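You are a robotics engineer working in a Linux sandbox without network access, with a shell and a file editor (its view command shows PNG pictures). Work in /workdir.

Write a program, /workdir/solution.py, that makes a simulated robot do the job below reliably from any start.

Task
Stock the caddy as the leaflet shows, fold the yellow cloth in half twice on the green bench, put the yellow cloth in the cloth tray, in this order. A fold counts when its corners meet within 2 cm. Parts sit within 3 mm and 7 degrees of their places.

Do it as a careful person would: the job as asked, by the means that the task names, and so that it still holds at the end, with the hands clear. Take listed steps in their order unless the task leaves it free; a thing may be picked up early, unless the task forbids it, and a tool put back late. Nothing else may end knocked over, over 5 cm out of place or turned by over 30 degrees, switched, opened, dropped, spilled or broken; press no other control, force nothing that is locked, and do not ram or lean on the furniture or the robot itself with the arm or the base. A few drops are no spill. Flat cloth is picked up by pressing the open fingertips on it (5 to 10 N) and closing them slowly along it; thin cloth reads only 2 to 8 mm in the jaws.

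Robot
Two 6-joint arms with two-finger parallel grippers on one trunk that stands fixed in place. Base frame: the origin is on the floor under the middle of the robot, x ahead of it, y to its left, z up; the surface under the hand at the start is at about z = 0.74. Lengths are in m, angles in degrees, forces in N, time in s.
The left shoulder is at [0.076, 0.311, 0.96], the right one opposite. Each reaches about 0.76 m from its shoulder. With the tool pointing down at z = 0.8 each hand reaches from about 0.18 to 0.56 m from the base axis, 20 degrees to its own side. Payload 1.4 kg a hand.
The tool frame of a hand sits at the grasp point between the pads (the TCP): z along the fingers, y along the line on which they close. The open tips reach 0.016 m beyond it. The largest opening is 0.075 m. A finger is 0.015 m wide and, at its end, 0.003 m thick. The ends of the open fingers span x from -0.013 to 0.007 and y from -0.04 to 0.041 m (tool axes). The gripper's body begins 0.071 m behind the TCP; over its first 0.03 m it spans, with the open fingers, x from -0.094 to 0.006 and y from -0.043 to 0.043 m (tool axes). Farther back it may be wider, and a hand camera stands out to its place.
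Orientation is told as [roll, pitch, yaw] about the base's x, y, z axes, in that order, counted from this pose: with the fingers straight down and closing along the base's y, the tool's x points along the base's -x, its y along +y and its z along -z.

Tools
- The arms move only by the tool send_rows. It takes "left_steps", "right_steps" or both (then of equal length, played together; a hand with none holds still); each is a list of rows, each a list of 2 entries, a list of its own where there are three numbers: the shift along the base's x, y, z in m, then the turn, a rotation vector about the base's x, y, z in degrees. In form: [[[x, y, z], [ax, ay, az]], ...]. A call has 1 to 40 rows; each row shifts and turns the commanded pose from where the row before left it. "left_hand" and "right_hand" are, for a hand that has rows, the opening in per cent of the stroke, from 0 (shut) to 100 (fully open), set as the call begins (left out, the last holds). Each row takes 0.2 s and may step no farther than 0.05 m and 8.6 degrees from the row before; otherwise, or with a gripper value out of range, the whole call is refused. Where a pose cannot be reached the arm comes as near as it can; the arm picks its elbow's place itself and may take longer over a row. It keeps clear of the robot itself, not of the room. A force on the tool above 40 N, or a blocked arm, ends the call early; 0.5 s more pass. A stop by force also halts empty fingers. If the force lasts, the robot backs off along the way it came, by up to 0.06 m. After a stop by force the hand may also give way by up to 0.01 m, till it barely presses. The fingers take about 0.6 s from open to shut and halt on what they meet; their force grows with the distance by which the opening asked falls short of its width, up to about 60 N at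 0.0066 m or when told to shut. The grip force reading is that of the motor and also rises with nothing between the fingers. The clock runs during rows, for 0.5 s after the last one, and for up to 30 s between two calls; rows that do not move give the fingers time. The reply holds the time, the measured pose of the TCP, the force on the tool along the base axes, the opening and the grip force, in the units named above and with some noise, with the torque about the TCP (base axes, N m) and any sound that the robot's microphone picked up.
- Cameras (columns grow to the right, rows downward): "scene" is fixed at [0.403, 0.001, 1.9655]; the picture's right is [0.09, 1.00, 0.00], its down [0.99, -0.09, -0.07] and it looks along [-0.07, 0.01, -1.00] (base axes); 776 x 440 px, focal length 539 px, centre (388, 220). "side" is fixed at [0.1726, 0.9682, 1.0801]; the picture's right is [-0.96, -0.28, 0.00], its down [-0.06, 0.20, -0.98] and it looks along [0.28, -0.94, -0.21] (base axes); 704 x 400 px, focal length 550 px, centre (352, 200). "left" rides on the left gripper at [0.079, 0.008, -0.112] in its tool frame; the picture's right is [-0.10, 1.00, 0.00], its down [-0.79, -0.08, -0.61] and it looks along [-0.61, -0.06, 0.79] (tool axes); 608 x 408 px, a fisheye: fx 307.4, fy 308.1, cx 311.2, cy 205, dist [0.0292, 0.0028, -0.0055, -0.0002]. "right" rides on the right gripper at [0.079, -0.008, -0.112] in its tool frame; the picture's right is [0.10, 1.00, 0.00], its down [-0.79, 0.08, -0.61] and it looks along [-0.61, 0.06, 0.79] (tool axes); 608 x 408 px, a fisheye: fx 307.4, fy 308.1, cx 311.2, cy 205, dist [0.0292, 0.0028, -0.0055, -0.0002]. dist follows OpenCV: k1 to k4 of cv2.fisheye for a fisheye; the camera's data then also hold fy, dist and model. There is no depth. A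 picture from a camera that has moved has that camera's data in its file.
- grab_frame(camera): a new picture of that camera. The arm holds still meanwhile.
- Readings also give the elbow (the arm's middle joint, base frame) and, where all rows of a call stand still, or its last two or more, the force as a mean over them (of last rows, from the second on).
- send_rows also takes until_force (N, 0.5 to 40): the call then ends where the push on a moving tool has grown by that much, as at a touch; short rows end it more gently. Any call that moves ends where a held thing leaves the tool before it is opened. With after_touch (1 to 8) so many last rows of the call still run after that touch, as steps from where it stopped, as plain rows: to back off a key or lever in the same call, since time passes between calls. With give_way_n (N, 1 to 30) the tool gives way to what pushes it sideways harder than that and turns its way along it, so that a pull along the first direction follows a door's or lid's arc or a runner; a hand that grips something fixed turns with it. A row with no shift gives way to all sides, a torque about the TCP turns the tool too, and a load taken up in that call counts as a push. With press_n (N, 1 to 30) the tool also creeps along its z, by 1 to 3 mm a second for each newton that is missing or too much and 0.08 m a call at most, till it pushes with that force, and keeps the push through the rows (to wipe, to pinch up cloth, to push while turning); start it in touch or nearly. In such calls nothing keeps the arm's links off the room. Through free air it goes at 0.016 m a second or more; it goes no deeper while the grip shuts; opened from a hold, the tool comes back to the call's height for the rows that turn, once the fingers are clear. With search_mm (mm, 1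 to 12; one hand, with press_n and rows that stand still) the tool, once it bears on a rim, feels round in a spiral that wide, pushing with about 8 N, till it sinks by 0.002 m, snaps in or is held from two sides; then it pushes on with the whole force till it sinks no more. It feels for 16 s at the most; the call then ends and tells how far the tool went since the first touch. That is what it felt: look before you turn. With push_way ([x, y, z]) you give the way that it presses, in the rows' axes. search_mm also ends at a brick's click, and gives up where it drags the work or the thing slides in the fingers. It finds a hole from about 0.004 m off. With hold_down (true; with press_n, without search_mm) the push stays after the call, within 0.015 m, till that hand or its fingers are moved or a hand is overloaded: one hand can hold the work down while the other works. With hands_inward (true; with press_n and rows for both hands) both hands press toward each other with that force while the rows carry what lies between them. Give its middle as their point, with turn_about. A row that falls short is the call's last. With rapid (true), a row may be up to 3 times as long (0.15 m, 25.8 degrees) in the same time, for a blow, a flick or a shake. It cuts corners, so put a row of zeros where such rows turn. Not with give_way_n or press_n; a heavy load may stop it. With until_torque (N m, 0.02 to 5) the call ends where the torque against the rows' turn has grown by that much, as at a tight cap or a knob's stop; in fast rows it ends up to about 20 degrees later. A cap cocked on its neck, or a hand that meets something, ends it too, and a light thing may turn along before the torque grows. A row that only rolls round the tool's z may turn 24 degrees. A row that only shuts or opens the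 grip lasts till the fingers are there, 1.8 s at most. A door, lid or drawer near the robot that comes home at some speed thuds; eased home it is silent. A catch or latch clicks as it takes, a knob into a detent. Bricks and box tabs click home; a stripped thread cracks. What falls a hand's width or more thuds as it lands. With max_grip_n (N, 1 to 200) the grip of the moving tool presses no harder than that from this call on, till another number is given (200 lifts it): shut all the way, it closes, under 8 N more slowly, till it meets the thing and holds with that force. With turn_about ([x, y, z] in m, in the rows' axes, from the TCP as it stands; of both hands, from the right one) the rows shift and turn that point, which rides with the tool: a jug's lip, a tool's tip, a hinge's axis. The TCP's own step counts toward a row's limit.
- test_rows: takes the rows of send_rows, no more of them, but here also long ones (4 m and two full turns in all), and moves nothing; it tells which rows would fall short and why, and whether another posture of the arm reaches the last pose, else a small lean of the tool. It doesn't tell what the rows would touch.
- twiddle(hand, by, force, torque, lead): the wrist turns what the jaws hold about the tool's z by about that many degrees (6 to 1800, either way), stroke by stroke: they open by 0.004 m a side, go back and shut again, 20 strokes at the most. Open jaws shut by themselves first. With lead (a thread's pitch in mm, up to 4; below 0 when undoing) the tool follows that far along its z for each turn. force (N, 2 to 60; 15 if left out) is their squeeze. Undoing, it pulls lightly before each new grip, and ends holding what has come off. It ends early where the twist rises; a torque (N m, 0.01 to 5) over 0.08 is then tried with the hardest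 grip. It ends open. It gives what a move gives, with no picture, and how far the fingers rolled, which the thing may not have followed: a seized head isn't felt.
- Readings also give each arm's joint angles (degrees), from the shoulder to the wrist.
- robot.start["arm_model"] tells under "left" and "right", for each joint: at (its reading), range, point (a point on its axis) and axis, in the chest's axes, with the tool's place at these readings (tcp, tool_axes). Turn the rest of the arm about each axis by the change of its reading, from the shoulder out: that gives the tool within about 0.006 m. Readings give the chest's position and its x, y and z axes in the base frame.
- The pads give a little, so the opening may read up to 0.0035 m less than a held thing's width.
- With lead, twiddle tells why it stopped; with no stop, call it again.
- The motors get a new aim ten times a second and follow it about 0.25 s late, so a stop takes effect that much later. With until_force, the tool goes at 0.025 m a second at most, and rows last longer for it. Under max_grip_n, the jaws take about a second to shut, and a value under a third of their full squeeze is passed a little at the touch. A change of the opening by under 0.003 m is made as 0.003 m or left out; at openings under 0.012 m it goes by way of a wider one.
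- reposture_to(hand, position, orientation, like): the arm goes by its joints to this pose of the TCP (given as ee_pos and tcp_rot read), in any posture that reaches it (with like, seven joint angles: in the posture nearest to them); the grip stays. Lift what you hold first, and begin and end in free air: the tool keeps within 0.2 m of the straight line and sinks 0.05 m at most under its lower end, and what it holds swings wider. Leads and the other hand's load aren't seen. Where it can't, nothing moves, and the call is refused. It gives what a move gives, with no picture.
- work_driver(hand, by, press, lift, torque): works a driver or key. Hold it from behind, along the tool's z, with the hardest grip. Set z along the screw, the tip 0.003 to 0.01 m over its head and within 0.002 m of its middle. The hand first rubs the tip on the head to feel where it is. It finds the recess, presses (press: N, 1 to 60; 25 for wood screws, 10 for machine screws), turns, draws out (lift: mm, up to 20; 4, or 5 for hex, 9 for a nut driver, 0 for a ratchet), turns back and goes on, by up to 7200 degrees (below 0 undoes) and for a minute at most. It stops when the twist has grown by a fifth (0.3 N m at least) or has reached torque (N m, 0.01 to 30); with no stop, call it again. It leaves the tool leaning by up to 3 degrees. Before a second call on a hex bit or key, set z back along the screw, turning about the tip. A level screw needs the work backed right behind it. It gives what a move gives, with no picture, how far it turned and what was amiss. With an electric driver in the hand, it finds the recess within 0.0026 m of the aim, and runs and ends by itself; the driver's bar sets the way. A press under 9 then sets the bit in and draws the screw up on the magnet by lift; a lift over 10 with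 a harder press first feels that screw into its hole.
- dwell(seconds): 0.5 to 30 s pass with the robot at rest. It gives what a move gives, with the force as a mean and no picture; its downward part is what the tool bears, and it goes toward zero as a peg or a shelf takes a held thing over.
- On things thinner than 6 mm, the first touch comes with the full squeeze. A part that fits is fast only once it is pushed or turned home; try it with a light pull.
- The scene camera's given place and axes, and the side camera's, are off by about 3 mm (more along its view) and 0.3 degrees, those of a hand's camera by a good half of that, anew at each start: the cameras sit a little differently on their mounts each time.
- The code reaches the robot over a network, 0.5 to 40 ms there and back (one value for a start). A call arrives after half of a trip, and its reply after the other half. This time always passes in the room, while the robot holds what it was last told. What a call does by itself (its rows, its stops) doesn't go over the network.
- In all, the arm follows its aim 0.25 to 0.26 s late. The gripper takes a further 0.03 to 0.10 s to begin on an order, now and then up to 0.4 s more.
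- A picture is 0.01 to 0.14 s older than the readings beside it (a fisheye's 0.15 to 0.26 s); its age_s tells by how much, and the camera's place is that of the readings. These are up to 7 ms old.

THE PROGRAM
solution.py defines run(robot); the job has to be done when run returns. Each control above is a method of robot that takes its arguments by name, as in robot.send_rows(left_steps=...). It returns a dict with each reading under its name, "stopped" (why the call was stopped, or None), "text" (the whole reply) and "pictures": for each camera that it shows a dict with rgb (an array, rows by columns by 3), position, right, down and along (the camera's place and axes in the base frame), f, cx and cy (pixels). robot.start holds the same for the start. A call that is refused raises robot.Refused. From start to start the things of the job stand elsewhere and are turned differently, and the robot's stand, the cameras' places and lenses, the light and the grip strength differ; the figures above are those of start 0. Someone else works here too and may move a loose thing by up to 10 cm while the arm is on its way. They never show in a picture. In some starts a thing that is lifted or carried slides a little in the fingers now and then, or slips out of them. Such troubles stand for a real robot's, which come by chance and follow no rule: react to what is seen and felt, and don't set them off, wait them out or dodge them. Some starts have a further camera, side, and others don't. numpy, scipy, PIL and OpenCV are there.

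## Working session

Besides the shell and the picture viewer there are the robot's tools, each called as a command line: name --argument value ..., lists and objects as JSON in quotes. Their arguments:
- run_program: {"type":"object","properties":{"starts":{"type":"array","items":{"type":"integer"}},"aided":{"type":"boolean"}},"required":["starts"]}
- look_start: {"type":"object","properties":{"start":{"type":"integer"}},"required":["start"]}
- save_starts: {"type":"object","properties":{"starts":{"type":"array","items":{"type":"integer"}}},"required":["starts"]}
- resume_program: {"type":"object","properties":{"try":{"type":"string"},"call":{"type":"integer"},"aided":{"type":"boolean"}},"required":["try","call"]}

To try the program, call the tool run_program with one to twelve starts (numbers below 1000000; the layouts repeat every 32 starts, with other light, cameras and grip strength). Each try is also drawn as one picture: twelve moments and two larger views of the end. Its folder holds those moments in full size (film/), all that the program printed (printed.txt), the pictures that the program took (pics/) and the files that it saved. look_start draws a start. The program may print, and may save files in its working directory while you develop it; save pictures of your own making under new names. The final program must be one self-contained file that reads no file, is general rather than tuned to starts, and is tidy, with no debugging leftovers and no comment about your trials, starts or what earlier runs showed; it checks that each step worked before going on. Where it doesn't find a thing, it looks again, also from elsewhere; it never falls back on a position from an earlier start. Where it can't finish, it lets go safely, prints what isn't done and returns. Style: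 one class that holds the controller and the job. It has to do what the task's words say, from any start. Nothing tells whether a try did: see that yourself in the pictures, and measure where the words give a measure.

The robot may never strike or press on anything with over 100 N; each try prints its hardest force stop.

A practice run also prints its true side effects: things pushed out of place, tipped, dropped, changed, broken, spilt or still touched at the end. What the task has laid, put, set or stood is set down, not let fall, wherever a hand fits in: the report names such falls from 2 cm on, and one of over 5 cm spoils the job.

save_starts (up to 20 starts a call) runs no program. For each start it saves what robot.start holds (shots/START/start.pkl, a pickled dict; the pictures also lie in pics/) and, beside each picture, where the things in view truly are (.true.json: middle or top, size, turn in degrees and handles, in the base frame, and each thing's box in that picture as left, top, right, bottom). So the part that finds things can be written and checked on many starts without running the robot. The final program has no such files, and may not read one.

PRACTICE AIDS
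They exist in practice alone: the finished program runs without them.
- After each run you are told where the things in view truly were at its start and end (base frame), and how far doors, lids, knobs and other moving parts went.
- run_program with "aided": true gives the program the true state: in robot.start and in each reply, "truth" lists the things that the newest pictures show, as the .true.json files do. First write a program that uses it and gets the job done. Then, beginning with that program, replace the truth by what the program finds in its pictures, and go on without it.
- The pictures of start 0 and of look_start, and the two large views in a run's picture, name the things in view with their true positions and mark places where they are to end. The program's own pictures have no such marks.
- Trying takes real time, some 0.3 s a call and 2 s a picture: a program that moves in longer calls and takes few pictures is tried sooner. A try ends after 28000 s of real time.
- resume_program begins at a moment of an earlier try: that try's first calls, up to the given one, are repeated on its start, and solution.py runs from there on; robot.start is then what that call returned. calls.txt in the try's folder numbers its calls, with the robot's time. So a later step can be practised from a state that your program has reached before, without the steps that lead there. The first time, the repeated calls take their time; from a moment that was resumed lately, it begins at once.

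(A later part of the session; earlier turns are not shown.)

```bash
cd /workdir/src; wc -l *.py; cat build.sh; cat e_cloth.py
```

```text
  407 a_geometry.py
  315 b_vision.py
  352 c_core.py
  275 d_caddy.py
  383 e_cloth.py
 1732 total
#!/bin/bash
cd /workdir/src; cat a_*.py b_*.py $(ls c_*.py d_*.py e_*.py f_*.py 2>/dev/null) > ../dev/main.py
cat ../dev/main.py $(for f in "$@"; do echo ../dev/$f; done) > ../solution.py

    # ---- seeing the cloth
    # Its corners are numbered anticlockwise, and edge k runs from corner k to the next. Edge 0 is the newest fold;
    # of the flat cloth, the edge on the right. The cloth's frame lies in its middle, with its x along edge 0.

    def corners(self, errors=None):
        return self.cloth + (self.errors if errors is None else errors)[self.slot["cloth"]].reshape(4, 3)

    def place_cloth(self, corners, doubt):
        """Starts afresh on corners that are about here."""
        slot, self.cloth = self.slot["cloth"], corners
        self.errors[slot] = self.doubt[slot] = self.doubt[:, slot] = 0
        self.doubt[slot, slot] = np.diag([doubt ** 2, doubt ** 2, 0] * 4)

    @staticmethod
    def edge_frame(corners, edge, corner):
        """A frame at one of an edge's corners, with its x pointing off the cloth."""
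        return pose(corners[corner], rot_z(bearing(corners[(edge + 1) % 4] - corners[edge]) - np.pi / 2))

    def cloth_frame(self, corners):
        """The cloth's frame, whose y is the line of the next fold, and half of its spans."""
        right, left = corners[:2].mean(0), corners[2:].mean(0)
        across = unit((left - right) * (1, 1, 0) if self.folds != 1 else np.cross(UP, corners[2] - corners[3]))
        half = np.array([norm(corners[2] - corners[3]), (left - right) @ across]) / 2
        return pose(np.r_[(left - half[1] * across)[:2], TABLE], rot_z(bearing(across) - np.pi / 2)), half

    def cloth_outline(self):
        """The points of the cloth's outline that are in clear view in the newest picture, and their normals."""
        mask_out(self.view, [apply(frame, lattice(*np.c_[-kind.half, kind.half], (0, kind.height))) for kind, frame in self.bodies()])
        patch = cloth_patch(self.view)
        return np.zeros((2, 0, 3)) if patch is None else (patch.rim[patch.free], patch.normals[patch.free])

    def sight_cloth(self):
        """Learns from the cloth's outline near its corners in the newest picture. Gives the (corner, edge) pairs seen."""
        def offsets(errors, rays):
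            eye = self.eye(camera, errors)
            rays = rays @ eye[:3, :3].T
            points = eye[:3, 3] + rays * (level - eye[2, 3]) / rays[..., 2:]
            return apply(inv(self.edge_frame(self.corners(errors), edge, corner)), points)

        camera, seen, (points, normals) = self.view.camera, set(), self.cloth_outline()
        rays = apply(inv(self.view.pose), points)
        for span, corner, way in itertools.product(((0.045, 0.09), (0.006, 0.045)), range(4), (1, -1)):
            edge = (corner - (way < 0)) % 4
            frame, thickness = self.edge_frame(self.corners(), edge, corner), self.cloth[corner, 2] - TABLE
            beyond, _, above = apply(inv(frame), self.view.pose[:3, 3])
            level = TABLE + (thickness if beyond < 0 else 0.5 * MM)
            out, along, _ = offsets(self.errors, rays).T
            piece = np.flatnonzero((normals @ frame[:3, 0] > 0.85) & (way * along > span[0]) & (way * along < span[1]) & (abs(out) < 0.07))
            if len(piece) < 6:
                continue
            piece = piece[abs(out[piece] - np.sort(out[piece])[len(piece) // 2]) < 4 * MM]
            ray = rays[piece].mean(0)
            slope = self.sensitivity(lambda errors: pose(offsets(errors, ray)), camera, "cloth")[0]
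            noise = 0.3 * thickness * (1 + abs(beyond) / above) + 0.04 * abs(along[piece].mean()) + 0.5 * norm(ray) / self.view.focal[0]
            spread, miss = slope @ self.doubt @ slope + noise ** 2, offsets(self.errors, ray)[0]
            if len(piece) >= 6 and miss ** 2 < 16 * spread:
                gain = self.doubt @ slope / spread
                self.errors -= gain * miss
                self.doubt -= np.outer(gain, gain) * spread
                seen.add((corner, edge))
        self.say("SIGHT", camera, len(seen), *(self.corners()[:, :2] * 1000))
        return seen

    def off_centre(self, hand):
        """With both fingertips pressing: how the tool must move to stand level and midway between the cloth's ends."""
        self.take_picture(hand)
        tool = self.frame(hand)
        tip, across = apply(tool, TIP), unit(tool[:3, 1] * (1, 1, 0))
        levelling = turn(np.cross(tool[:3, 1], across))
        self.view.pose = pose(np.r_[tip[:2], TABLE + 2 * MM * (1 + self.folds)], levelling) @ pose(-tip) @ self.view.pose
        points, normals = self.cloth_outline()
        aside, inward = (points - tip) @ across, (points - tip) @ np.cross(across, UP)
        ends = []
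        for side in (-1, 1):
            end = np.flatnonzero((side * normals @ across > 0.85) & (abs(side * aside - 0.14) < 0.04) & (abs(inward - 0.04) < 0.045))
            ends += [np.median(aside[end[np.argsort(inward[end])[:16]]])] if len(end) > 5 else []
        self.say("CENTRE", hand, np.array(ends) * 1000, "off %.1f roll %.2f" % (np.sum(ends) * 500, tool[2, 1] / DEG))
        return (np.mean(ends) if len(ends) == 2 else 0) * across, levelling.T

    def survey_cloth(self):
        for _ in range(3):
            self.look_from_above()
            patch = cloth_patch(self.view)
            if patch is not None:
                options = [np.roll(corners_of(patch), k, 0) for k in range(4)]
                corners = min(options, key=lambda option: abs(wrap(bearing(option[1] - option[0]) - self.cloth_yaw)))
                self.place_cloth(corners + np.outer(CORNER_HEIGHTS[self.folds], MM * UP), 0.02)
                self.sight_cloth()
                return self.corners()
        raise RuntimeError("the cloth is nowhere to be seen")

    # ---- planning the cloth's moves

    def bench_cost(self):
        """A function that tells how badly the cloth would lie on a rectangle, given by its frame and half its spans."""
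        floor, things = room_map(self.overview, "bench", "yellow"), cKDTree(self.obstacles()[:, :2])

        def cost(frame, half):
            points = apply(frame, lattice(*np.linspace(-half, half, 11).T, [0]))
            room = min(floor(points).min() + 0.015, things.query(points[:, :2])[0].min())
            return (max(0.02 - room, 0) / 0.008) ** 2

        return cost

    @staticmethod
    def fingertips(place, heading, tilt, roll=0.0):
        """The tool's pose with the tips of its leaning fingers at a place."""
        return pose(place, leaning(heading, tilt) @ rot_z(-roll)) @ pose(-TIP)

    @staticmethod
    def course_strain(hand, tools, obstacles, opening=0.04):
        """The mean strain of poses near the bench. To press there, an arm must be neither stretched nor close to the body."""
        strain = 0
        for tool in tools:
            spare = body_margin(hand, tool) - 0.012, inverse(hand, tool)[2] - JOINT_LOW[2]
            if min(spare) <= 0 or strain == np.inf:
                return np.inf
            strain += strain_of(hand, shifted(tool, 8 * MM * UP), opening, obstacles) + (0.01 / spare[0]) ** 2 + (14 * DEG / spare[1]) ** 2
        return strain / len(tools)

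    def fold_grasp(self, hand, tilt, half_width):
        """A tool's pose in the fold's frame: at one end of the fold, leaning in along it, and closing across it."""
        return self.fingertips((0, SIDE[hand] * (half_width - P["inset"][self.folds][hand == "right"]), 0), -SIDE[hand] * np.pi / 2, tilt)

    @staticmethod
    def laying(end, sweep, roll):
        """A fold's poses from hanging to lying at end, with the cloth trailing along its x.

        The hanging edge is first swept along the bench, which draws all layers taut.
        """
        heights = np.r_[P["hang"], 0.147, 0.135, np.linspace(0.122, P["low"], 7)]
        trails = np.interp(heights, (P["low"], 0.122, 0.147), (0, 0.11, 0.11 + sweep))
        return [end @ pose((trail, 0, height), rot_y(-roll * (1 - 2 * height))) for trail, height in zip(trails, heights)]

    def plan_fold(self, fold, half, cost, obstacles):
        """The easiest way to pinch the cloth along the fold and lay it down near by."""
        ends, best = [], Bag(strain=np.inf)
        for back, aside in itertools.product(np.arange(0, 0.19, 0.02), np.arange(-0.04, 0.05, 0.02)):
            end = fold @ pose((-back, aside, 0))
            lying = end @ pose((SHEET / 4, 0, 0))
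            ends.append((cost(lying, np.array([SHEET / 4 + 0.01, half[1]])) + (norm(lying[:2, 3] - WORK_PLACE) / 0.08) ** 2, end))
        pinching = {hand: {tilt * DEG: k / 4 + self.course_strain(hand, [fold @ self.fold_grasp(hand, tilt * DEG, half[1])], obstacles)
                           for k, tilt in enumerate(P["tilts"][self.folds][hand == "right"])} for hand in HANDS}
        least = sum(min(strains.values()) for strains in pinching.values())
        for strain, end in sorted(ends, key=lambda option: option[0])[:16]:
            if strain + least >= best.strain:
                break
            tilts, laying = {}, self.laying(end, P["sweep"][self.folds], P["roll"][self.folds] * DEG)
            for hand in HANDS:
                strains = {tilt: first + self.course_strain(hand, [frame @ self.fold_grasp(hand, tilt, half[1]) for frame in laying[::9]], obstacles, 0.02)
                           for tilt, first in pinching[hand].items() if first < np.inf}
                tilts[hand] = min(strains, key=strains.get)
                strain += strains[tilts[hand]]
            if strain < best.strain:
                best = Bag(strain=strain, tilts=tilts, end=end, laying=laying)
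        best.strain += cost(fold, half)
        return best

    def plan_slide(self, start, half, cost, obstacles):
        """The best way to slide the cloth, under two pressing hands, to where it is easy to fold."""
        def between(end, share):
            return pose(start[:3, 3] + share * (end - start)[:3, 3], blend(start, end, share)[:3, :3])

        ends, best = [], Bag(strain=np.inf)
        for x, y, yaw in itertools.product(np.arange(-0.06, 0.07, 0.02), np.arange(-0.1, 0.11, 0.02), (-20, -10, 0, 10, 20)):
            end = pose((*(WORK_PLACE + (x, y)), TABLE), rot_z(yaw * DEG))
            effort = norm(difference(start, end) / (0.2, 0.2, 1, 1, 1, 1.5)) ** 2 + 0.2 * cost(between(end, 0.6), half)
            ends.append((effort + cost(end, half) + (np.hypot(x, y) / 0.08) ** 2 + (yaw / 20) ** 2, effort, end))
        spots = np.array(PRESS_SPOTS[1] if self.folds else ((P["spot"], 0.11, 0), (P["spot"], -0.11, 0)))
        spots = spots * (-1 if self.folds and start[1, 0] > 0.3 else 1, 1, 1)
        for _, strain, end in sorted(ends, key=lambda option: option[0])[:20]:
            strain += self.plan_fold(end, half, cost, obstacles).strain
            if strain >= best.strain:
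                continue
            shares, options = np.linspace(0, 1, 9), {hand: [] for hand in HANDS}
            for hand, spot in zip(HANDS, spots):
                places = [apply(between(end, share), spot * (1 + P["spread"][self.folds] * share)) for share in shares]
                headings = np.array([bearing(place - SHOULDER[hand]) for place in places])
                rolls = difference(start, end)[5] * shares - headings
                for tilt, offset in itertools.product((10, 20, 30, 38), (0, -35, 35)):
                    tools = [self.fingertips(place, heading, tilt * DEG, roll - rolls[[0, -1]].mean() + offset * DEG)
                             for place, heading, roll in zip(places, headings, rolls)]
                    options[hand].append((self.course_strain(hand, tools[::4], obstacles, 0), tools))
                options[hand] = sorted(options[hand], key=lambda option: option[0])[:4]
            for (first, left), (second, right) in itertools.product(*options.values()):
                total = strain + 0.3 * (first + second)
                if total < best.strain:
                    total += (0.03 / max(min(map(hands_apart, left[::2], right[::2])) - 0.015, 1e-4)) ** 2
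                if total < best.strain:
                    best = Bag(strain=total, tools={"left": left, "right": right}, end=end)
        return best

    # ---- handling the cloth

    def rise(self, hands, height=0.06):
        self.move({hand: shifted(self.frame(hand), height * UP) for hand in hands}, pace=0.02)

    def carry(self, tools, **options):
        """Moves the hands together through lists of poses."""
        self.follow({hand: [inverse(hand, tool) for tool in tools[hand]] for hand in tools}, **options)

    def close_in(self, goals):
        """Brings the hands down near to their goals, a function of the cloth's place, which they refine by looking."""
        def above(height):
            return {hand: shifted(tool, height * UP) for hand, tool in goals().items()}

        self.travel(above(0.1))
        for height in (0.05, 0.015):
            for hand in goals():
                self.look(hand)
                self.sight_cloth()
            self.move(above(height), pace=0.02)
        for hand in goals():
            self.look(hand)
            self.sight_cloth()

    def press(self, goals, push):
        """Lowers the fingertips onto the cloth, and only then bears down on it."""
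        self.carry({hand: [shifted(tool, 4 * MM * UP), tool, tool] for hand, tool in goals.items()}, pace=0.008, push=push, settle=2)

    def slide_cloth(self, slide):
        push = dict.fromkeys(HANDS, -P["slide"] * UP)
        self.grip(dict.fromkeys(HANDS, 0))
        self.travel({hand: shifted(tools[0], 0.04 * UP) for hand, tools in slide.tools.items()})
        self.press({hand: tools[0] for hand, tools in slide.tools.items()}, push)
        self.carry({hand: tools[1:] for hand, tools in slide.tools.items()}, pace=0.012, push=push, pushing=True)
        self.rise(HANDS)
        self.cloth_yaw = bearing(slide.end[:, 0])

    def pinch(self, goals, width):
        stage, hands = self.folds, list(goals())
        self.grip(dict.fromkeys(hands, P["w"][stage]))
        self.close_in(goals)
        tools, push = goals(), dict.fromkeys(hands, -P["f"][stage] * UP)
        self.press(tools, push)
        frame, half = self.cloth_frame(self.corners())
        tools = {hand: shifted(tools[hand], SIDE[hand] * max(width - half[1], 0) * frame[:3, 1]) for hand in hands}
        push = {hand: push[hand] + SIDE[hand] * P["pull"][stage] * frame[:3, 1] for hand in hands}
        self.move(tools, push=push, pace=0.006)
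        for hand in hands:
            self.off_centre(hand)
        self.cl("touch")
        self.grip(dict.fromkeys(hands, 0), force=P["g"][stage], rows=12 if P["g"][stage] < 8 else 6)
        soft = {hand: self.arms[hand].gap for hand in hands}
        if P["relief"][stage]:
            try:
                self.move({hand: shifted(self.frame(hand), 1.5 * MM * UP) for hand in hands}, settle=6)
            except RuntimeError:
                pass
            self.say("RELIEF", *["%.1f %s" % (self.arms[hand].gap * 1000, self.arms[hand].force) for hand in hands])
        self.grip(dict.fromkeys(hands, 0), force=P["firm"][stage])
        self.say("PINCH", *["%s soft %.1f firm %.1f %s" % (hand, soft[hand] * 1000, self.arms[hand].gap * 1000, self.arms[hand].force) for hand in soft])
        for hand in hands:
            self.off_centre(hand)
        self.cl("pinched")

    def make_room(self):
        """Slides the cloth to where both hands can fold it, and gives the plan for that."""
        for attempt in range(4):
            (frame, half), cost, obstacles = self.cloth_frame(self.survey_cloth()), self.bench_cost(), self.obstacles()
            self.cl("survey")
            plan = self.plan_fold(frame, half, cost, obstacles)
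            self.say("HERE %.1f" % plan.strain, frame[:2, 3] * 1000, round(bearing(frame[:, 0]) / DEG), half * 2000)
            if plan.strain < (6 if self.folds else 14) + 2 * attempt or attempt == 3:
                break
            slide = self.plan_slide(frame, half, cost, obstacles)
            if slide.strain >= plan.strain - 2:
                break
            self.say("SLIDE %.1f" % slide.strain, slide.end[:2, 3] * 1000, round(bearing(slide.end[:, 0]) / DEG))
            self.slide_cloth(slide)
        if plan.strain == np.inf:
            raise RuntimeError("there is no room to fold the cloth")
        self.say("PLAN %.1f" % plan.strain, plan.end[:2, 3] * 1000, [round(t / DEG) for t in plan.tilts.values()])
        return plan

    def fold(self):
        """Pinches the cloth at both ends of its midline, lifts it till both halves hang, and lays it down sideways."""
        def goals():
            frame, half = self.cloth_frame(self.corners())
            return {hand: frame @ self.fold_grasp(hand, tilt, half[1]) for hand, tilt in plan.tilts.items()}

        def take(frames, stretch, **options):
            self.carry({hand: [frame @ self.fold_grasp(hand, tilt, width + stretch) for frame in frames] for hand, tilt in plan.tilts.items()}, **options)

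        plan, stretch = self.make_room(), P["stretch"][self.folds]
        self.pinch(goals, 0 if self.folds else SHEET / 2)
        fold, half = self.cloth_frame(self.corners())
        width, path = half[1] if self.folds else SHEET / 2, plan.laying
        top = shifted(fold, P["hang"] * UP)
        take([shifted(fold, 0.015 * UP)], stretch, pace=0.008)
        take([blend(fold, top, share) for share in np.linspace(0.25, 1, 6)], stretch, pace=0.025)
        take([blend(top, path[0], share) for share in np.linspace(0.125, 1, 8)], stretch, pace=0.025, settle=3)
        self.cl("lifted", *HANDS)
        take(path, stretch, pace=0.015)
        take(path[-1:], 0, pace=0.01)
        self.cl("laid", *HANDS)
        self.grip(dict.fromkeys(HANDS, P["rel"]), rows=3)
        self.move({hand: self.frame(hand) @ pose(-0.04 * UP) for hand in HANDS}, pace=0.015)
        self.rise(HANDS, 0.05)
        self.folds, self.cloth_yaw = self.folds + 1, bearing(plan.end[:, 0]) - np.pi / 2

    @staticmethod
    def scooping(depth, roll):
        """The place of the open fingertips in a fold's frame, with the lower one just over the bench and this far under the fold."""
        return pose((depth, 0, P["over"]), rot_y(-roll)) @ pose((P["w"][2] / 2 + 3 * MM, 0, 0))

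    def plan_stowing(self, hold):
        """The easiest way for the right hand to lift the cloth by a fold at hold, and to lay it in the tray."""
        def slant(frame):
            return wrap(bearing(frame[:, 0]) + heading - bearing(frame[:3, 3] - SHOULDER["right"]))

        def eased(frame):
            outward = np.cross(unit((frame[:3, 3] - SHOULDER["right"]) * (1, 1, 0)), UP)
            return pose(frame[:3, 3], turn(outward * np.interp(frame[2, 3] - TABLE, (0.1, 0.24), (0, P["ease"] * DEG))) @ frame[:3, :3])

        obstacles, best = self.obstacles(), Bag(strain=np.inf)
        for heading, tilt in itertools.product((np.pi / 2, -np.pi / 2), (0, 12, 24, 36)):
            grasp = pose(-9 * MM * np.cos(tilt * DEG) * heading_vector(heading)) @ self.fingertips((0, 0, 0), heading, tilt * DEG)
            first, scoop = min((k + self.course_strain("right", [hold @ self.scooping(P["deep"], roll * DEG) @ pose(back * UP) @ grasp for back in (0, 0.03)], obstacles), roll * DEG)
                               for k, roll in enumerate(P["scoop"]))
            for quarter, askew, roll, sweep in itertools.product(range(4), (0, -8, 8), P["roll3"], (P["sweep"][2], 0.035)):
                strain = first + (tilt / 35) ** 2 + (askew / 6) ** 2 + (P["roll3"][0] - roll) / 6 + (P["sweep"][2] - sweep) / 0.02
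                if strain >= best.strain:
                    continue
                end = self.frame("tray") @ pose(6 * MM * UP, rot_z(quarter * np.pi / 2 + askew * DEG)) @ pose((-0.064, 0, 0))
                laying = self.laying(end, sweep, roll * DEG)
                laying[0] = shifted(laying[0], 0.025 * UP)
                top = hold @ pose((0.05, 0, (laying[0] - hold)[2, 3]))
                swing = slant(laying[0]) - slant(top) + wrap(bearing(laying[0][:3, 3] - SHOULDER["right"]) - bearing(top[:3, 3] - SHOULDER["right"]))
                across = [pose(top[:3, 3] + share * (laying[0] - top)[:3, 3], rot_z(share * swing) @ top[:3, :3]) for share in np.linspace(0, 1, 16)]
                strain += (swing / 2.5) ** 2
                laying, across = ([eased(frame) for frame in frames] for frames in (laying, across))
                for frames, opening in ((laying[::-3], 0.02), (across[::5], 0)):
                    if strain < best.strain:
                        strain += self.course_strain("right", [frame @ grasp for frame in frames], obstacles, opening)
                if strain < best.strain:
                    best = Bag(strain=strain, grasp=grasp, scoop=scoop, across=across, laying=laying,
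                               info=(quarter, askew, round(heading), tilt, round(scoop / DEG), roll, round(sweep * 1000), round(swing / DEG), round(float(first), 1)))
        if best.strain == np.inf:
            raise RuntimeError("there is no way to the tray")
        self.say("PLAN3 %.1f" % best.strain, best.info)
        return best

    def stow_cloth(self):
        """Lifts the folded cloth by its last fold, and lays it in the tray."""
        def hold():
            frame, half = self.cloth_frame(self.corners())
            return pose(self.corners()[:2].mean(0) * (1, 1, 0) + TABLE * UP, frame[:3, :3] @ rot_z(np.pi / 2))

        def take(frames, **options):
            self.carry({"right": [frame @ plan.grasp for frame in frames]}, **options)

        def under(depth, back=0.0):
            return hold() @ self.scooping(depth, plan.scoop) @ pose(back * UP)

        self.survey_cloth()
        self.cl("FOLD2")
        plan = self.plan_stowing(hold())
        for depth in P["deep"] + np.array([0, 0.007, 0.014]):
            self.grip({"right": P["w"][2]})
            self.close_in(lambda: {"right": under(depth, 0.02) @ plan.grasp})
            take([under(depth, back) for back in (0.025, 0.012, 0)], pace=0.008, settle=2)
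            self.cl("touch", "right")
            self.grip({"right": 0}, force=P["g"][2], rows=6)
            self.grip({"right": 0})
            self.say("PINCH %.1f" % (self.arms["right"].gap * 1000))
            self.cl("pinched", "right")
            if self.arms["right"].gap > 2 * MM:
                break
            self.grip({"right": P["w"][2]})
            take([under(depth, 0.04)], pace=0.015)
        start = shifted(self.frame("right") @ inv(plan.grasp), 0.015 * UP)
        take([start], pace=0.008)
        take([blend(start, plan.across[0], share) for share in np.linspace(0.125, 1, 8)], pace=0.025)
        self.cl("lifted", "right")
        take(plan.across, pace=0.025, settle=3)
        self.cl("over", "right")
        take(plan.laying, pace=0.015)
        self.cl("laid", "right")
        self.grip({"right": P["rel"]}, rows=3)
        self.move({"right": self.frame("right") @ pose(-0.04 * UP)}, pace=0.015)
        self.rise(["right"], 0.05)
```

```bash
cd /workdir/src; cat c_core.py
```

```text
# ---------------------------------------------------------------- the job

# Standard deviations of an arm's errors: joint offsets, play, sag for each m of lever,
# what wanders with the posture, and the twist of the camera on its mount.
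ARM_DOUBT = np.array([[1.6 * DEG] * 6, [0.15 * DEG] * 5 + [0.4 * DEG], [0.01 * DEG] + [2.5 * DEG] * 2 + [6 * DEG] * 3,
                      [0.2 * DEG] * 6, [1.5 * MM] * 3 + [0.2 * DEG] * 3])
USUAL_PLAY = np.array([0.25, 0.1, 0.15, 0.15, 0.2, 0.3]) * DEG
SCENE_DOUBT = np.array([3 * MM, 3 * MM, 6 * MM] + [0.3 * DEG] * 3)
HAND_WEIGHT_AT = np.array([-0.035, 0.0, -0.1])
SHEET = 0.296
TIP = np.array([0.006, 0.0, FINGER_TIP])
SIDE = {"left": 1, "right": -1}
WORK_PLACE = np.array([0.42, -0.04])
# By the number of folds made: how high the cloth's corners stand in mm, and where in its frame the hands press to slide it.
CORNER_HEIGHTS = ((2, 2, 2, 2), (10, 10, 4, 4), (14, 14, 9, 9))
PRESS_SPOTS = (((-0.08, 0.11, 0), (-0.08, -0.11, 0)), ((-0.105, 0.03, 0), (0.105, -0.025, 0)))
P = dict(w=(0.046, 0.046, 0.032), f=(10, 12), g=(5, 5, 25), firm=(200, 200), pull=(3.5, 3.5), stretch=(0.008, 0.006), relief=(0, 0),
         low=0.008, hang=0.16, sweep=(0.07, 0.07, 0.06), roll=(45, 45), spot=-0.12, spread=(0.0, 0.03),
         inset=((0.014, 0.014), (0.014, 0.014)), tilts=(((15, 22, 30, 38),) * 2, ((35,), (35,))), slide=6, rel=0.025,
         ease=22, scoop=(45, 38), over=0.003, deep=0.004, roll3=(40, 30, 15))
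STILL = [[0.0] * 3] * 2
# Grasps as (the fingers' tilt against the item's axis in degrees, how far the TCP stays off that axis in mm).
UPRIGHT_GRASPS = [(tilt, 0) for tilt in (10, 0, 16, 22, 28, 32, 36, 40, 44, 48, 54)]
LYING_GRASPS = [(tilt, back) for back in (2, 6, 10, 14) for tilt in (58, 64, -50, -56, 90, -90)]


class Job:
    """Moves the arms, keeps track of the things, and does the steps of the job.

    A step that goes wrong raises RuntimeError; the loop round it looks again and tries anew.
    """

    def __init__(self, robot):
        self.robot = robot
        sizes = {"scene": 6, **dict.fromkeys(HANDS, ARM_DOUBT.size), **dict.fromkeys(KINDS, 6), "cloth": 12}
        ends = np.cumsum(list(sizes.values()))
        self.slot = {name: slice(end - size, end) for (name, size), end in zip(sizes.items(), ends)}
        self.errors = np.zeros(ends[-1])
        self.doubt = np.diag(np.r_[SCENE_DOUBT, ARM_DOUBT.ravel(), ARM_DOUBT.ravel(), np.zeros(6 * len(KINDS) + 12)] ** 2)
        pictures = robot.start["pictures"]
        self.scene_pose = camera_pose(pictures["scene"])
        self.tone = dict.fromkeys(("scene", *HANDS), np.array([-0.2, -0.18, 4.6], np.float32))
        self.arms, self.things, self.leaflet, self.view, self.overview = {}, {}, None, None, None
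        self.cloth, self.cloth_yaw, self.folds = None, 0.0, 0
        for hand in HANDS:
            tool = read_tool(robot.start, hand)
            q = inverse(hand, tool)
            self.arms[hand] = Bag(q=q, aim=tool, way=np.zeros(6), slack=np.zeros(6), opening=STROKE,
                                  mount=inv(tool) @ camera_pose(pictures[hand]))
            self.errors[self.slot[hand]].reshape(5, 6)[1] = USUAL_PLAY
            self.note_joints(hand, q)

    # ---- where things are

    def link_error(self, hand, errors, slack, lever):
        offset, play, sag, wander, _ = errors[self.slot[hand]].reshape(5, 6)
        return offset - play * slack + sag * lever + wander

    def joints(self, hand, errors=None):
        """The true joint angles of an arm."""
        arm = self.arms[hand]
        return arm.q + self.link_error(hand, self.errors if errors is None else errors, arm.slack, arm.lever)

    def frame(self, name, errors=None):
        """The true pose of a hand's tool or of a thing; None is the base."""
        errors = self.errors if errors is None else errors
        if name is None:
            return np.eye(4)
        if name in HANDS:
            return forward(name, self.joints(name, errors))
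        thing = self.things[name]
        return self.frame(thing.parent, errors) @ thing.local @ nudge(errors[self.slot[name]])

    def eye(self, camera, errors=None):
        errors = self.errors if errors is None else errors
        mounted = self.scene_pose if camera == "scene" else self.frame(camera, errors) @ self.arms[camera].mount
        return mounted @ nudge(errors[self.slot[camera]][-6:])

    def sensitivity(self, function, *names):
        """How the pose that function makes of the errors twists with each one that bears on the names."""
        columns, names = set(), list(names)
        for name in filter(None, names):
            columns.update(range(len(self.errors))[self.slot[name]])
            names += [self.things[name].parent] if name in self.things else []
        now, matrix = function(self.errors), np.zeros((6, len(self.errors)))
        for column in columns:
            step = inv(now) @ function(self.errors + 1e-6 * (np.arange(len(self.errors)) == column))
            matrix[:, column] = step[[0, 1, 2, 2, 0, 1], [3, 3, 3, 1, 2, 0]] / 1e-6
        return matrix

    def enter(self, name, parent, frame, doubt):
        """Starts afresh on a thing that is at about this pose."""
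        slot = self.slot[name]
        self.things[name] = Bag(parent=parent, local=inv(self.frame(parent)) @ frame)
        self.errors[slot] = self.doubt[slot] = self.doubt[:, slot] = 0
        self.doubt[slot, slot] = doubt

    def attach(self, name, parent):
        """From now on the thing rides with a hand or the caddy, or with None stands on the bench."""
        def local(errors):
            return inv(self.frame(parent, errors)) @ self.frame(name, errors)

        change = np.eye(len(self.errors))
        change[self.slot[name]] = self.sensitivity(local, name, parent)
        self.things[name] = Bag(parent=parent, local=local(self.errors))
        self.errors[self.slot[name]] = 0
        self.doubt = change @ self.doubt @ change.T

    def loosen(self, name, doubt):
        self.doubt[self.slot[name], self.slot[name]] += doubt

    def bodies(self, *but):
        return [(KINDS[name], self.frame(name)) for name in self.things if name not in but]

    def children(self, parent):
        return [name for name, thing in self.things.items() if thing.parent == parent]

    # ---- looking

    def measure(self, camera, name, extra=None):
        """Fits a thing to the newest picture and, if that convinces, learns from it.

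        extra is further doubt about the thing's pose, which is kept only if the fit convinces.
        """
        def relative(errors):
            return inv(self.eye(camera, errors)) @ self.frame(name, errors)

        kind, view, frame = KINDS[name], self.view, self.frame(name)
        view.pose = self.eye(camera)
        sight = apply(inv(frame), view.pose[:3, 3]) - kind.middle
        if norm(project(view, apply(frame, kind.middle)) - view.centre) > 420 or camera in HANDS and norm(sight) > 0.42:
            return None
        extra = np.zeros((6, 6)) if extra is None else extra
        matrix = self.sensitivity(relative, camera, name)
        blur = 0.3 * norm(sight) / view.focal[0]
        flaw = np.diag([blur ** 2] * 3 + [(blur / kind.reach) ** 2] * 3)
        flaw[:3, :3] += np.outer(sight, sight) * (blur / kind.reach) ** 2 * 4
        prior = matrix @ self.doubt @ matrix.T + extra + flaw
        fit = register(view, kind, frame, prior, self.bodies(name))
        if convincing(fit) and fit.surprise < 6:
            self.loosen(name, extra)
            gain = self.doubt @ matrix.T @ inv(prior)
            linear = relative(self.errors) @ nudge(fit.twist)
            self.errors += gain @ fit.twist
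            self.errors += gain @ (difference(relative(self.errors), linear) - flaw @ inv(prior) @ fit.twist)
            self.doubt -= gain @ (prior - fit.covariance) @ gain.T
            self.doubt = (self.doubt + self.doubt.T) / 2
            view.seen[name], view.pose = fit, self.eye(camera)
        return fit

    def take_picture(self, camera):
        picture = self.robot.grab_frame(camera=camera)["pictures"][camera]
        if camera in HANDS:
            self.note_joints(camera, inverse(camera, camera_pose(picture) @ inv(self.arms[camera].mount)))
        view = self.view = view_of(picture, self.tone[camera])
        self.tone[camera], view.pose, view.seen, view.camera = view.tone, self.eye(camera), {}, camera
        hulls = [self.leaflet] if camera == "scene" and self.leaflet is not None else []
        for hand, arm in self.arms.items():
            if hand == camera:
                view.shade = 0.8
                own = hand_hulls(arm.gap)
                hulls += [apply(self.frame(hand), hull) for hull in own[:1] + own[len(HAND_BOXES):]]
            else:
                hulls += arm_hulls(hand, self.joints(hand), arm.gap)
        mask_out(view, hulls)

    def look(self, camera):
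        """Takes a picture and measures the known things in it. Gives the names of those seen."""
        self.take_picture(camera)
        for name in KINDS:
            if name in self.things and self.things[name].parent in HANDS:
                self.measure_held(camera, name)
            elif name in self.things and (name != "tray" or camera == "scene"):
                self.measure(camera, name, resting_doubt(self.frame(name), 0.25 * MM, 0.1 * DEG, tipping=0))
        return set(self.view.seen)

    def measure_held(self, camera, name):
        """Measures a thing in the fingers, allowing for ever larger slides until a fit convinces."""
        if camera != self.things[name].parent:
            return
        closing = self.frame(name)[:3, :3].T @ self.frame(camera)[:3, 1]
        grip = apply(inv(self.frame(name)), self.frame(camera)[:3, 3])
        pivoting = np.r_[np.cross(grip, closing), closing]
        for slide, swing in ((0.5 * MM, 0.7 * DEG), (4 * MM, 4 * DEG), (8 * MM, 10 * DEG)):
            extra = np.diag(np.square([0.3 * slide] * 2 + [slide] + [0.2 * swing] * 3))
            self.measure(camera, name, extra + np.outer(pivoting, pivoting) * swing ** 2)
            if name in self.view.seen:
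                return

    def find(self, name, within=None, lying=False, better_than=0.0):
        """Searches the newest picture for a thing on the bench: everywhere, or within a distance of its last place."""
        step = (8 if name in ("caddy", "tray") else 5) * MM
        if within is not None:
            places = apply(self.frame(name), KINDS[name].middle)[:2] + lattice(*[np.arange(-within, within, step)] * 2)
        else:
            places = lattice(np.arange(0.18, 0.82, step), np.arange(-0.78 if name == "tray" else -0.2, 0.75, step))
        if self.leaflet is not None:
            behind = unit(self.leaflet[2] - self.leaflet[0])[:2]
            places = places[(places - self.leaflet[0, :2]) @ behind < -0.01]
        fit = detect(self.view, KINDS[name], places, self.bodies(name, *self.children(name)), lying)
        if fit is None or fit.quality < better_than:
            return False
        yaw = 0 if KINDS[name].round and not lying else 5 * DEG
        self.enter(name, None, fit.pose, resting_doubt(fit.pose, 10 * MM, yaw))
        self.measure(self.view.camera, name)
        return True

    # ---- moving

    def note_joints(self, hand, q, turned_at=None):
        """Takes in a new reading of the motors; turned_at is where each one last set out in its present way."""
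        arm, wander = self.arms[hand], self.slot[hand].start + 18 + np.arange(6)
        play = np.maximum(self.errors[self.slot[hand]][6:12], 0.1 * DEG)
        since, slack = turned_at or (arm.q, arm.slack)
        kept = np.exp(-norm(q - arm.q) / (30 * DEG))
        self.errors[wander] *= kept
        self.doubt[wander] *= kept
        self.doubt[:, wander] *= kept
        self.doubt[wander, wander] += (1 - kept ** 2) * ARM_DOUBT[3] ** 2 + (0.05 * DEG) ** 2
        arm.q, arm.slack = q, np.clip(slack + (q - since) / play, -1, 1)
        arm.lever = -levers(hand, q, HAND_WEIGHT_AT)[:, 2]
        arm.gap = getattr(arm, "gap", STROKE)

    def note_reply(self, reply, turned_at=None):
        for hand, arm in self.arms.items():
            self.note_joints(hand, inverse(hand, read_tool(reply, hand)), (turned_at or {}).get(hand))
            arm.gap, arm.force = reply[hand + "_finger_gap"], np.array(reply[hand + "_ft_force"])

    def take_aim(self, hand):
        """Makes the commanded pose, which is unknown at first and after a stop, the present one."""
        arm = self.arms[hand]
        arm.aim = forward(hand, arm.q)
        angles = Rotation.from_matrix(arm.aim[:3, :3] @ FINGERS_DOWN).as_euler("xyz", degrees=True)
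        try:
            self.note_reply(self.robot.reposture_to(hand=hand, position=arm.aim[:3, 3].tolist(), orientation=angles.tolist()))
        except self.robot.Refused:
            pass

    def send(self, rows, turned_at=None, **options):
        """Plays rows, given for each hand. A call that ends early is a setback."""
        for first in range(0, len(next(iter(rows.values()))), 40):
            reply = self.robot.send_rows(**{hand + "_steps": steps[first:first + 40] for hand, steps in rows.items()},
                                         **options)
            short = np.array(re.findall(r"short by ([\d.]+) m and ([\d.]+) degrees", reply["text"]), float)
            if reply["stopped"] or "out of reach" in reply["text"]:
                self.note_reply(reply)
                for hand in rows:
                    self.take_aim(hand)
                if reply["stopped"] or not short.size or (short > (0.008, 6)).any():
                    raise RuntimeError(reply["stopped"] or "a pose is out of reach")
                return
        self.note_reply(reply, turned_at)

    def follow(self, paths, pace=0.04, push=None, pushing=False, settle=1, **options):
        """Moves the hands together through equally many true joint angles, by at most pace in a row.

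        The commands lead the joints by their friction and play. push gives the force that each
        hand's fingertips are to bear on something at the end or, with pushing, all along.
        """
        aims, turned_at = {}, {}
        for hand, path in paths.items():
            arm, before = self.arms[hand], self.joints(hand)
            since, slack, aims[hand] = arm.q.copy(), arm.slack.copy(), [arm.aim]
            for q in path:
                way = np.clip(arm.way + (q - before) / (0.08 * DEG), -1, 1)
                motors = q - self.link_error(hand, self.errors, way, -levers(hand, q, HAND_WEIGHT_AT)[:, 2])
                turning = (way * arm.way < 0) & (q is not path[0])
                since[turning], slack[turning] = (before - q + motors)[turning], arm.way[turning]
                arm.way, before = way, q
                lead = JOINT_LAG * way
                if push is not None and (pushing or q is path[-1]):
                    lead = lead + levers(hand, q, TIP) @ push[hand] / JOINT_STIFFNESS
                aims[hand].append(forward(hand, motors + lead))
            arm.aim, turned_at[hand] = aims[hand][-1], (since, slack)
        rows = {hand: [] for hand in paths}
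        for k in range(len(next(iter(paths.values())))):
            steps = {hand: row_between(aims[hand][k], aims[hand][k + 1]) for hand in paths}
            count = int(max(max(norm(shift) / pace, norm(spin) / 8) for shift, spin in steps.values())) + 1
            for hand, step in steps.items():
                rows[hand] += [(step / count).tolist()] * count
        self.send({hand: steps + [STILL] * settle for hand, steps in rows.items()}, turned_at, **options)

    def move(self, goals, **options):
        """Moves the hands straight to true poses."""
        count = int(max(norm(goal[:3, 3] - self.frame(hand)[:3, 3]) for hand, goal in goals.items()) / 0.03) + 1
        self.follow({hand: straight(hand, self.frame(hand), goal, count) for hand, goal in goals.items()}, **options)

    def grip(self, openings, force=200, rows=2):
        for hand, opening in openings.items():
            self.arms[hand].opening = min(opening, STROKE)
        self.send({hand: [STILL] * rows for hand in openings}, max_grip_n=force,
                  **{hand + "_hand": 100 * self.arms[hand].opening / STROKE for hand in openings})

    def obstacles(self, *but):
        """Points on everything that stands on the bench."""
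        points = [apply(self.frame(name), KINDS[name].points) for name, thing in self.things.items()
                  if name not in but and thing.parent not in HANDS]
        if self.leaflet is not None:
            points += [midpoints(low, high, 0.02) for low, high in
                       zip(np.linspace(*self.leaflet[:2], 22), np.linspace(*self.leaflet[2:], 22))]
        return np.concatenate(points + [np.zeros((1, 3))])

    def room(self, hand, tool, obstacles):
        """The clearance of a hand, and of what it carries, at a pose."""
        near = obstacles[norm(obstacles - tool[:3, 3], axis=1) < 0.22]
        gaps = [hand_distance(apply(inv(tool), near), self.arms[hand].gap).min(initial=1),
                apply(tool, hand_corners(self.arms[hand].gap))[:, 2].min() - TABLE]
        for name in self.children(hand):
            carried = tool @ inv(self.frame(hand)) @ self.frame(name)
            gaps += [distance(KINDS[name].shape, apply(inv(carried), near)).min(initial=1),
                     apply(carried, KINDS[name].points)[:, 2].min() - TABLE]
        return min(gaps)

    def way_to(self, hand, goal):
        """Joint angles up from here, across as low as is clear of the things, and down to the goal."""
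        start, obstacles, best = self.frame(hand), self.obstacles(), None
        for height in np.arange(min(start[2, 3], goal[2, 3]), 1.06, 0.02):
            ends = [shifted(end, max(height - end[2, 3], 0) * UP) for end in (start, goal)]
            first, last = (inverse(hand, end) for end in ends)
            across = np.linspace(first, last, int(abs(last - first).max() / (5 * DEG)) + 2)
            tools = [forward(hand, q) for q in across]
            spare = min(min(self.room(hand, tool, obstacles) - 0.022, body_margin(hand, tool) + 0.005) for tool in tools)
            if best is None or spare > best[0]:
                rise = straight(hand, start, ends[0]) if height > start[2, 3] else []
                descent = straight(hand, ends[1], goal) if height > goal[2, 3] else []
                best = spare, rise + list(across[1:]) + descent
            if spare > 0:
                break
        return best[1]

    def travel(self, goals):
        """Takes the hands to true poses over everything that stands in between."""
        paths = {hand: self.way_to(hand, goal) for hand, goal in goals.items()}
        count = max(len(path) for path in paths.values())
        self.follow({hand: path + [path[-1].copy() for _ in range(count - len(path))] for hand, path in paths.items()})

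    def park(self, *hands):
        """Draws the hands back beside the shoulders: out of the scene camera's way, yet clear of the wall on the right."""
        headings = {"left": 80 * DEG, "right": -52 * DEG}
        self.travel({hand: pose(SHOULDER[hand] + 0.23 * heading_vector(headings[hand]) + 0.02 * UP,
                                leaning(headings[hand], 10 * DEG)) for hand in hands})

    def peer(self, hand, place, side=0.0):
        """Looks at a place on the bench from above, with the fingers just beyond it and out of the way."""
        toward = place - SHOULDER[hand]
        tilt, short = (np.interp(norm(toward[:2]), (0.42, 0.62), span) for span in ((10 * DEG, 30 * DEG), (0.03, 0.12)))
        heading = bearing(toward) + side
        position = SHOULDER[hand] + np.clip(norm(toward[:2]) - short, 0.25, 0.55) * heading_vector(heading) - 0.04 * UP
        self.travel({hand: pose(position, leaning(heading, tilt))})
        return self.look(hand)
```

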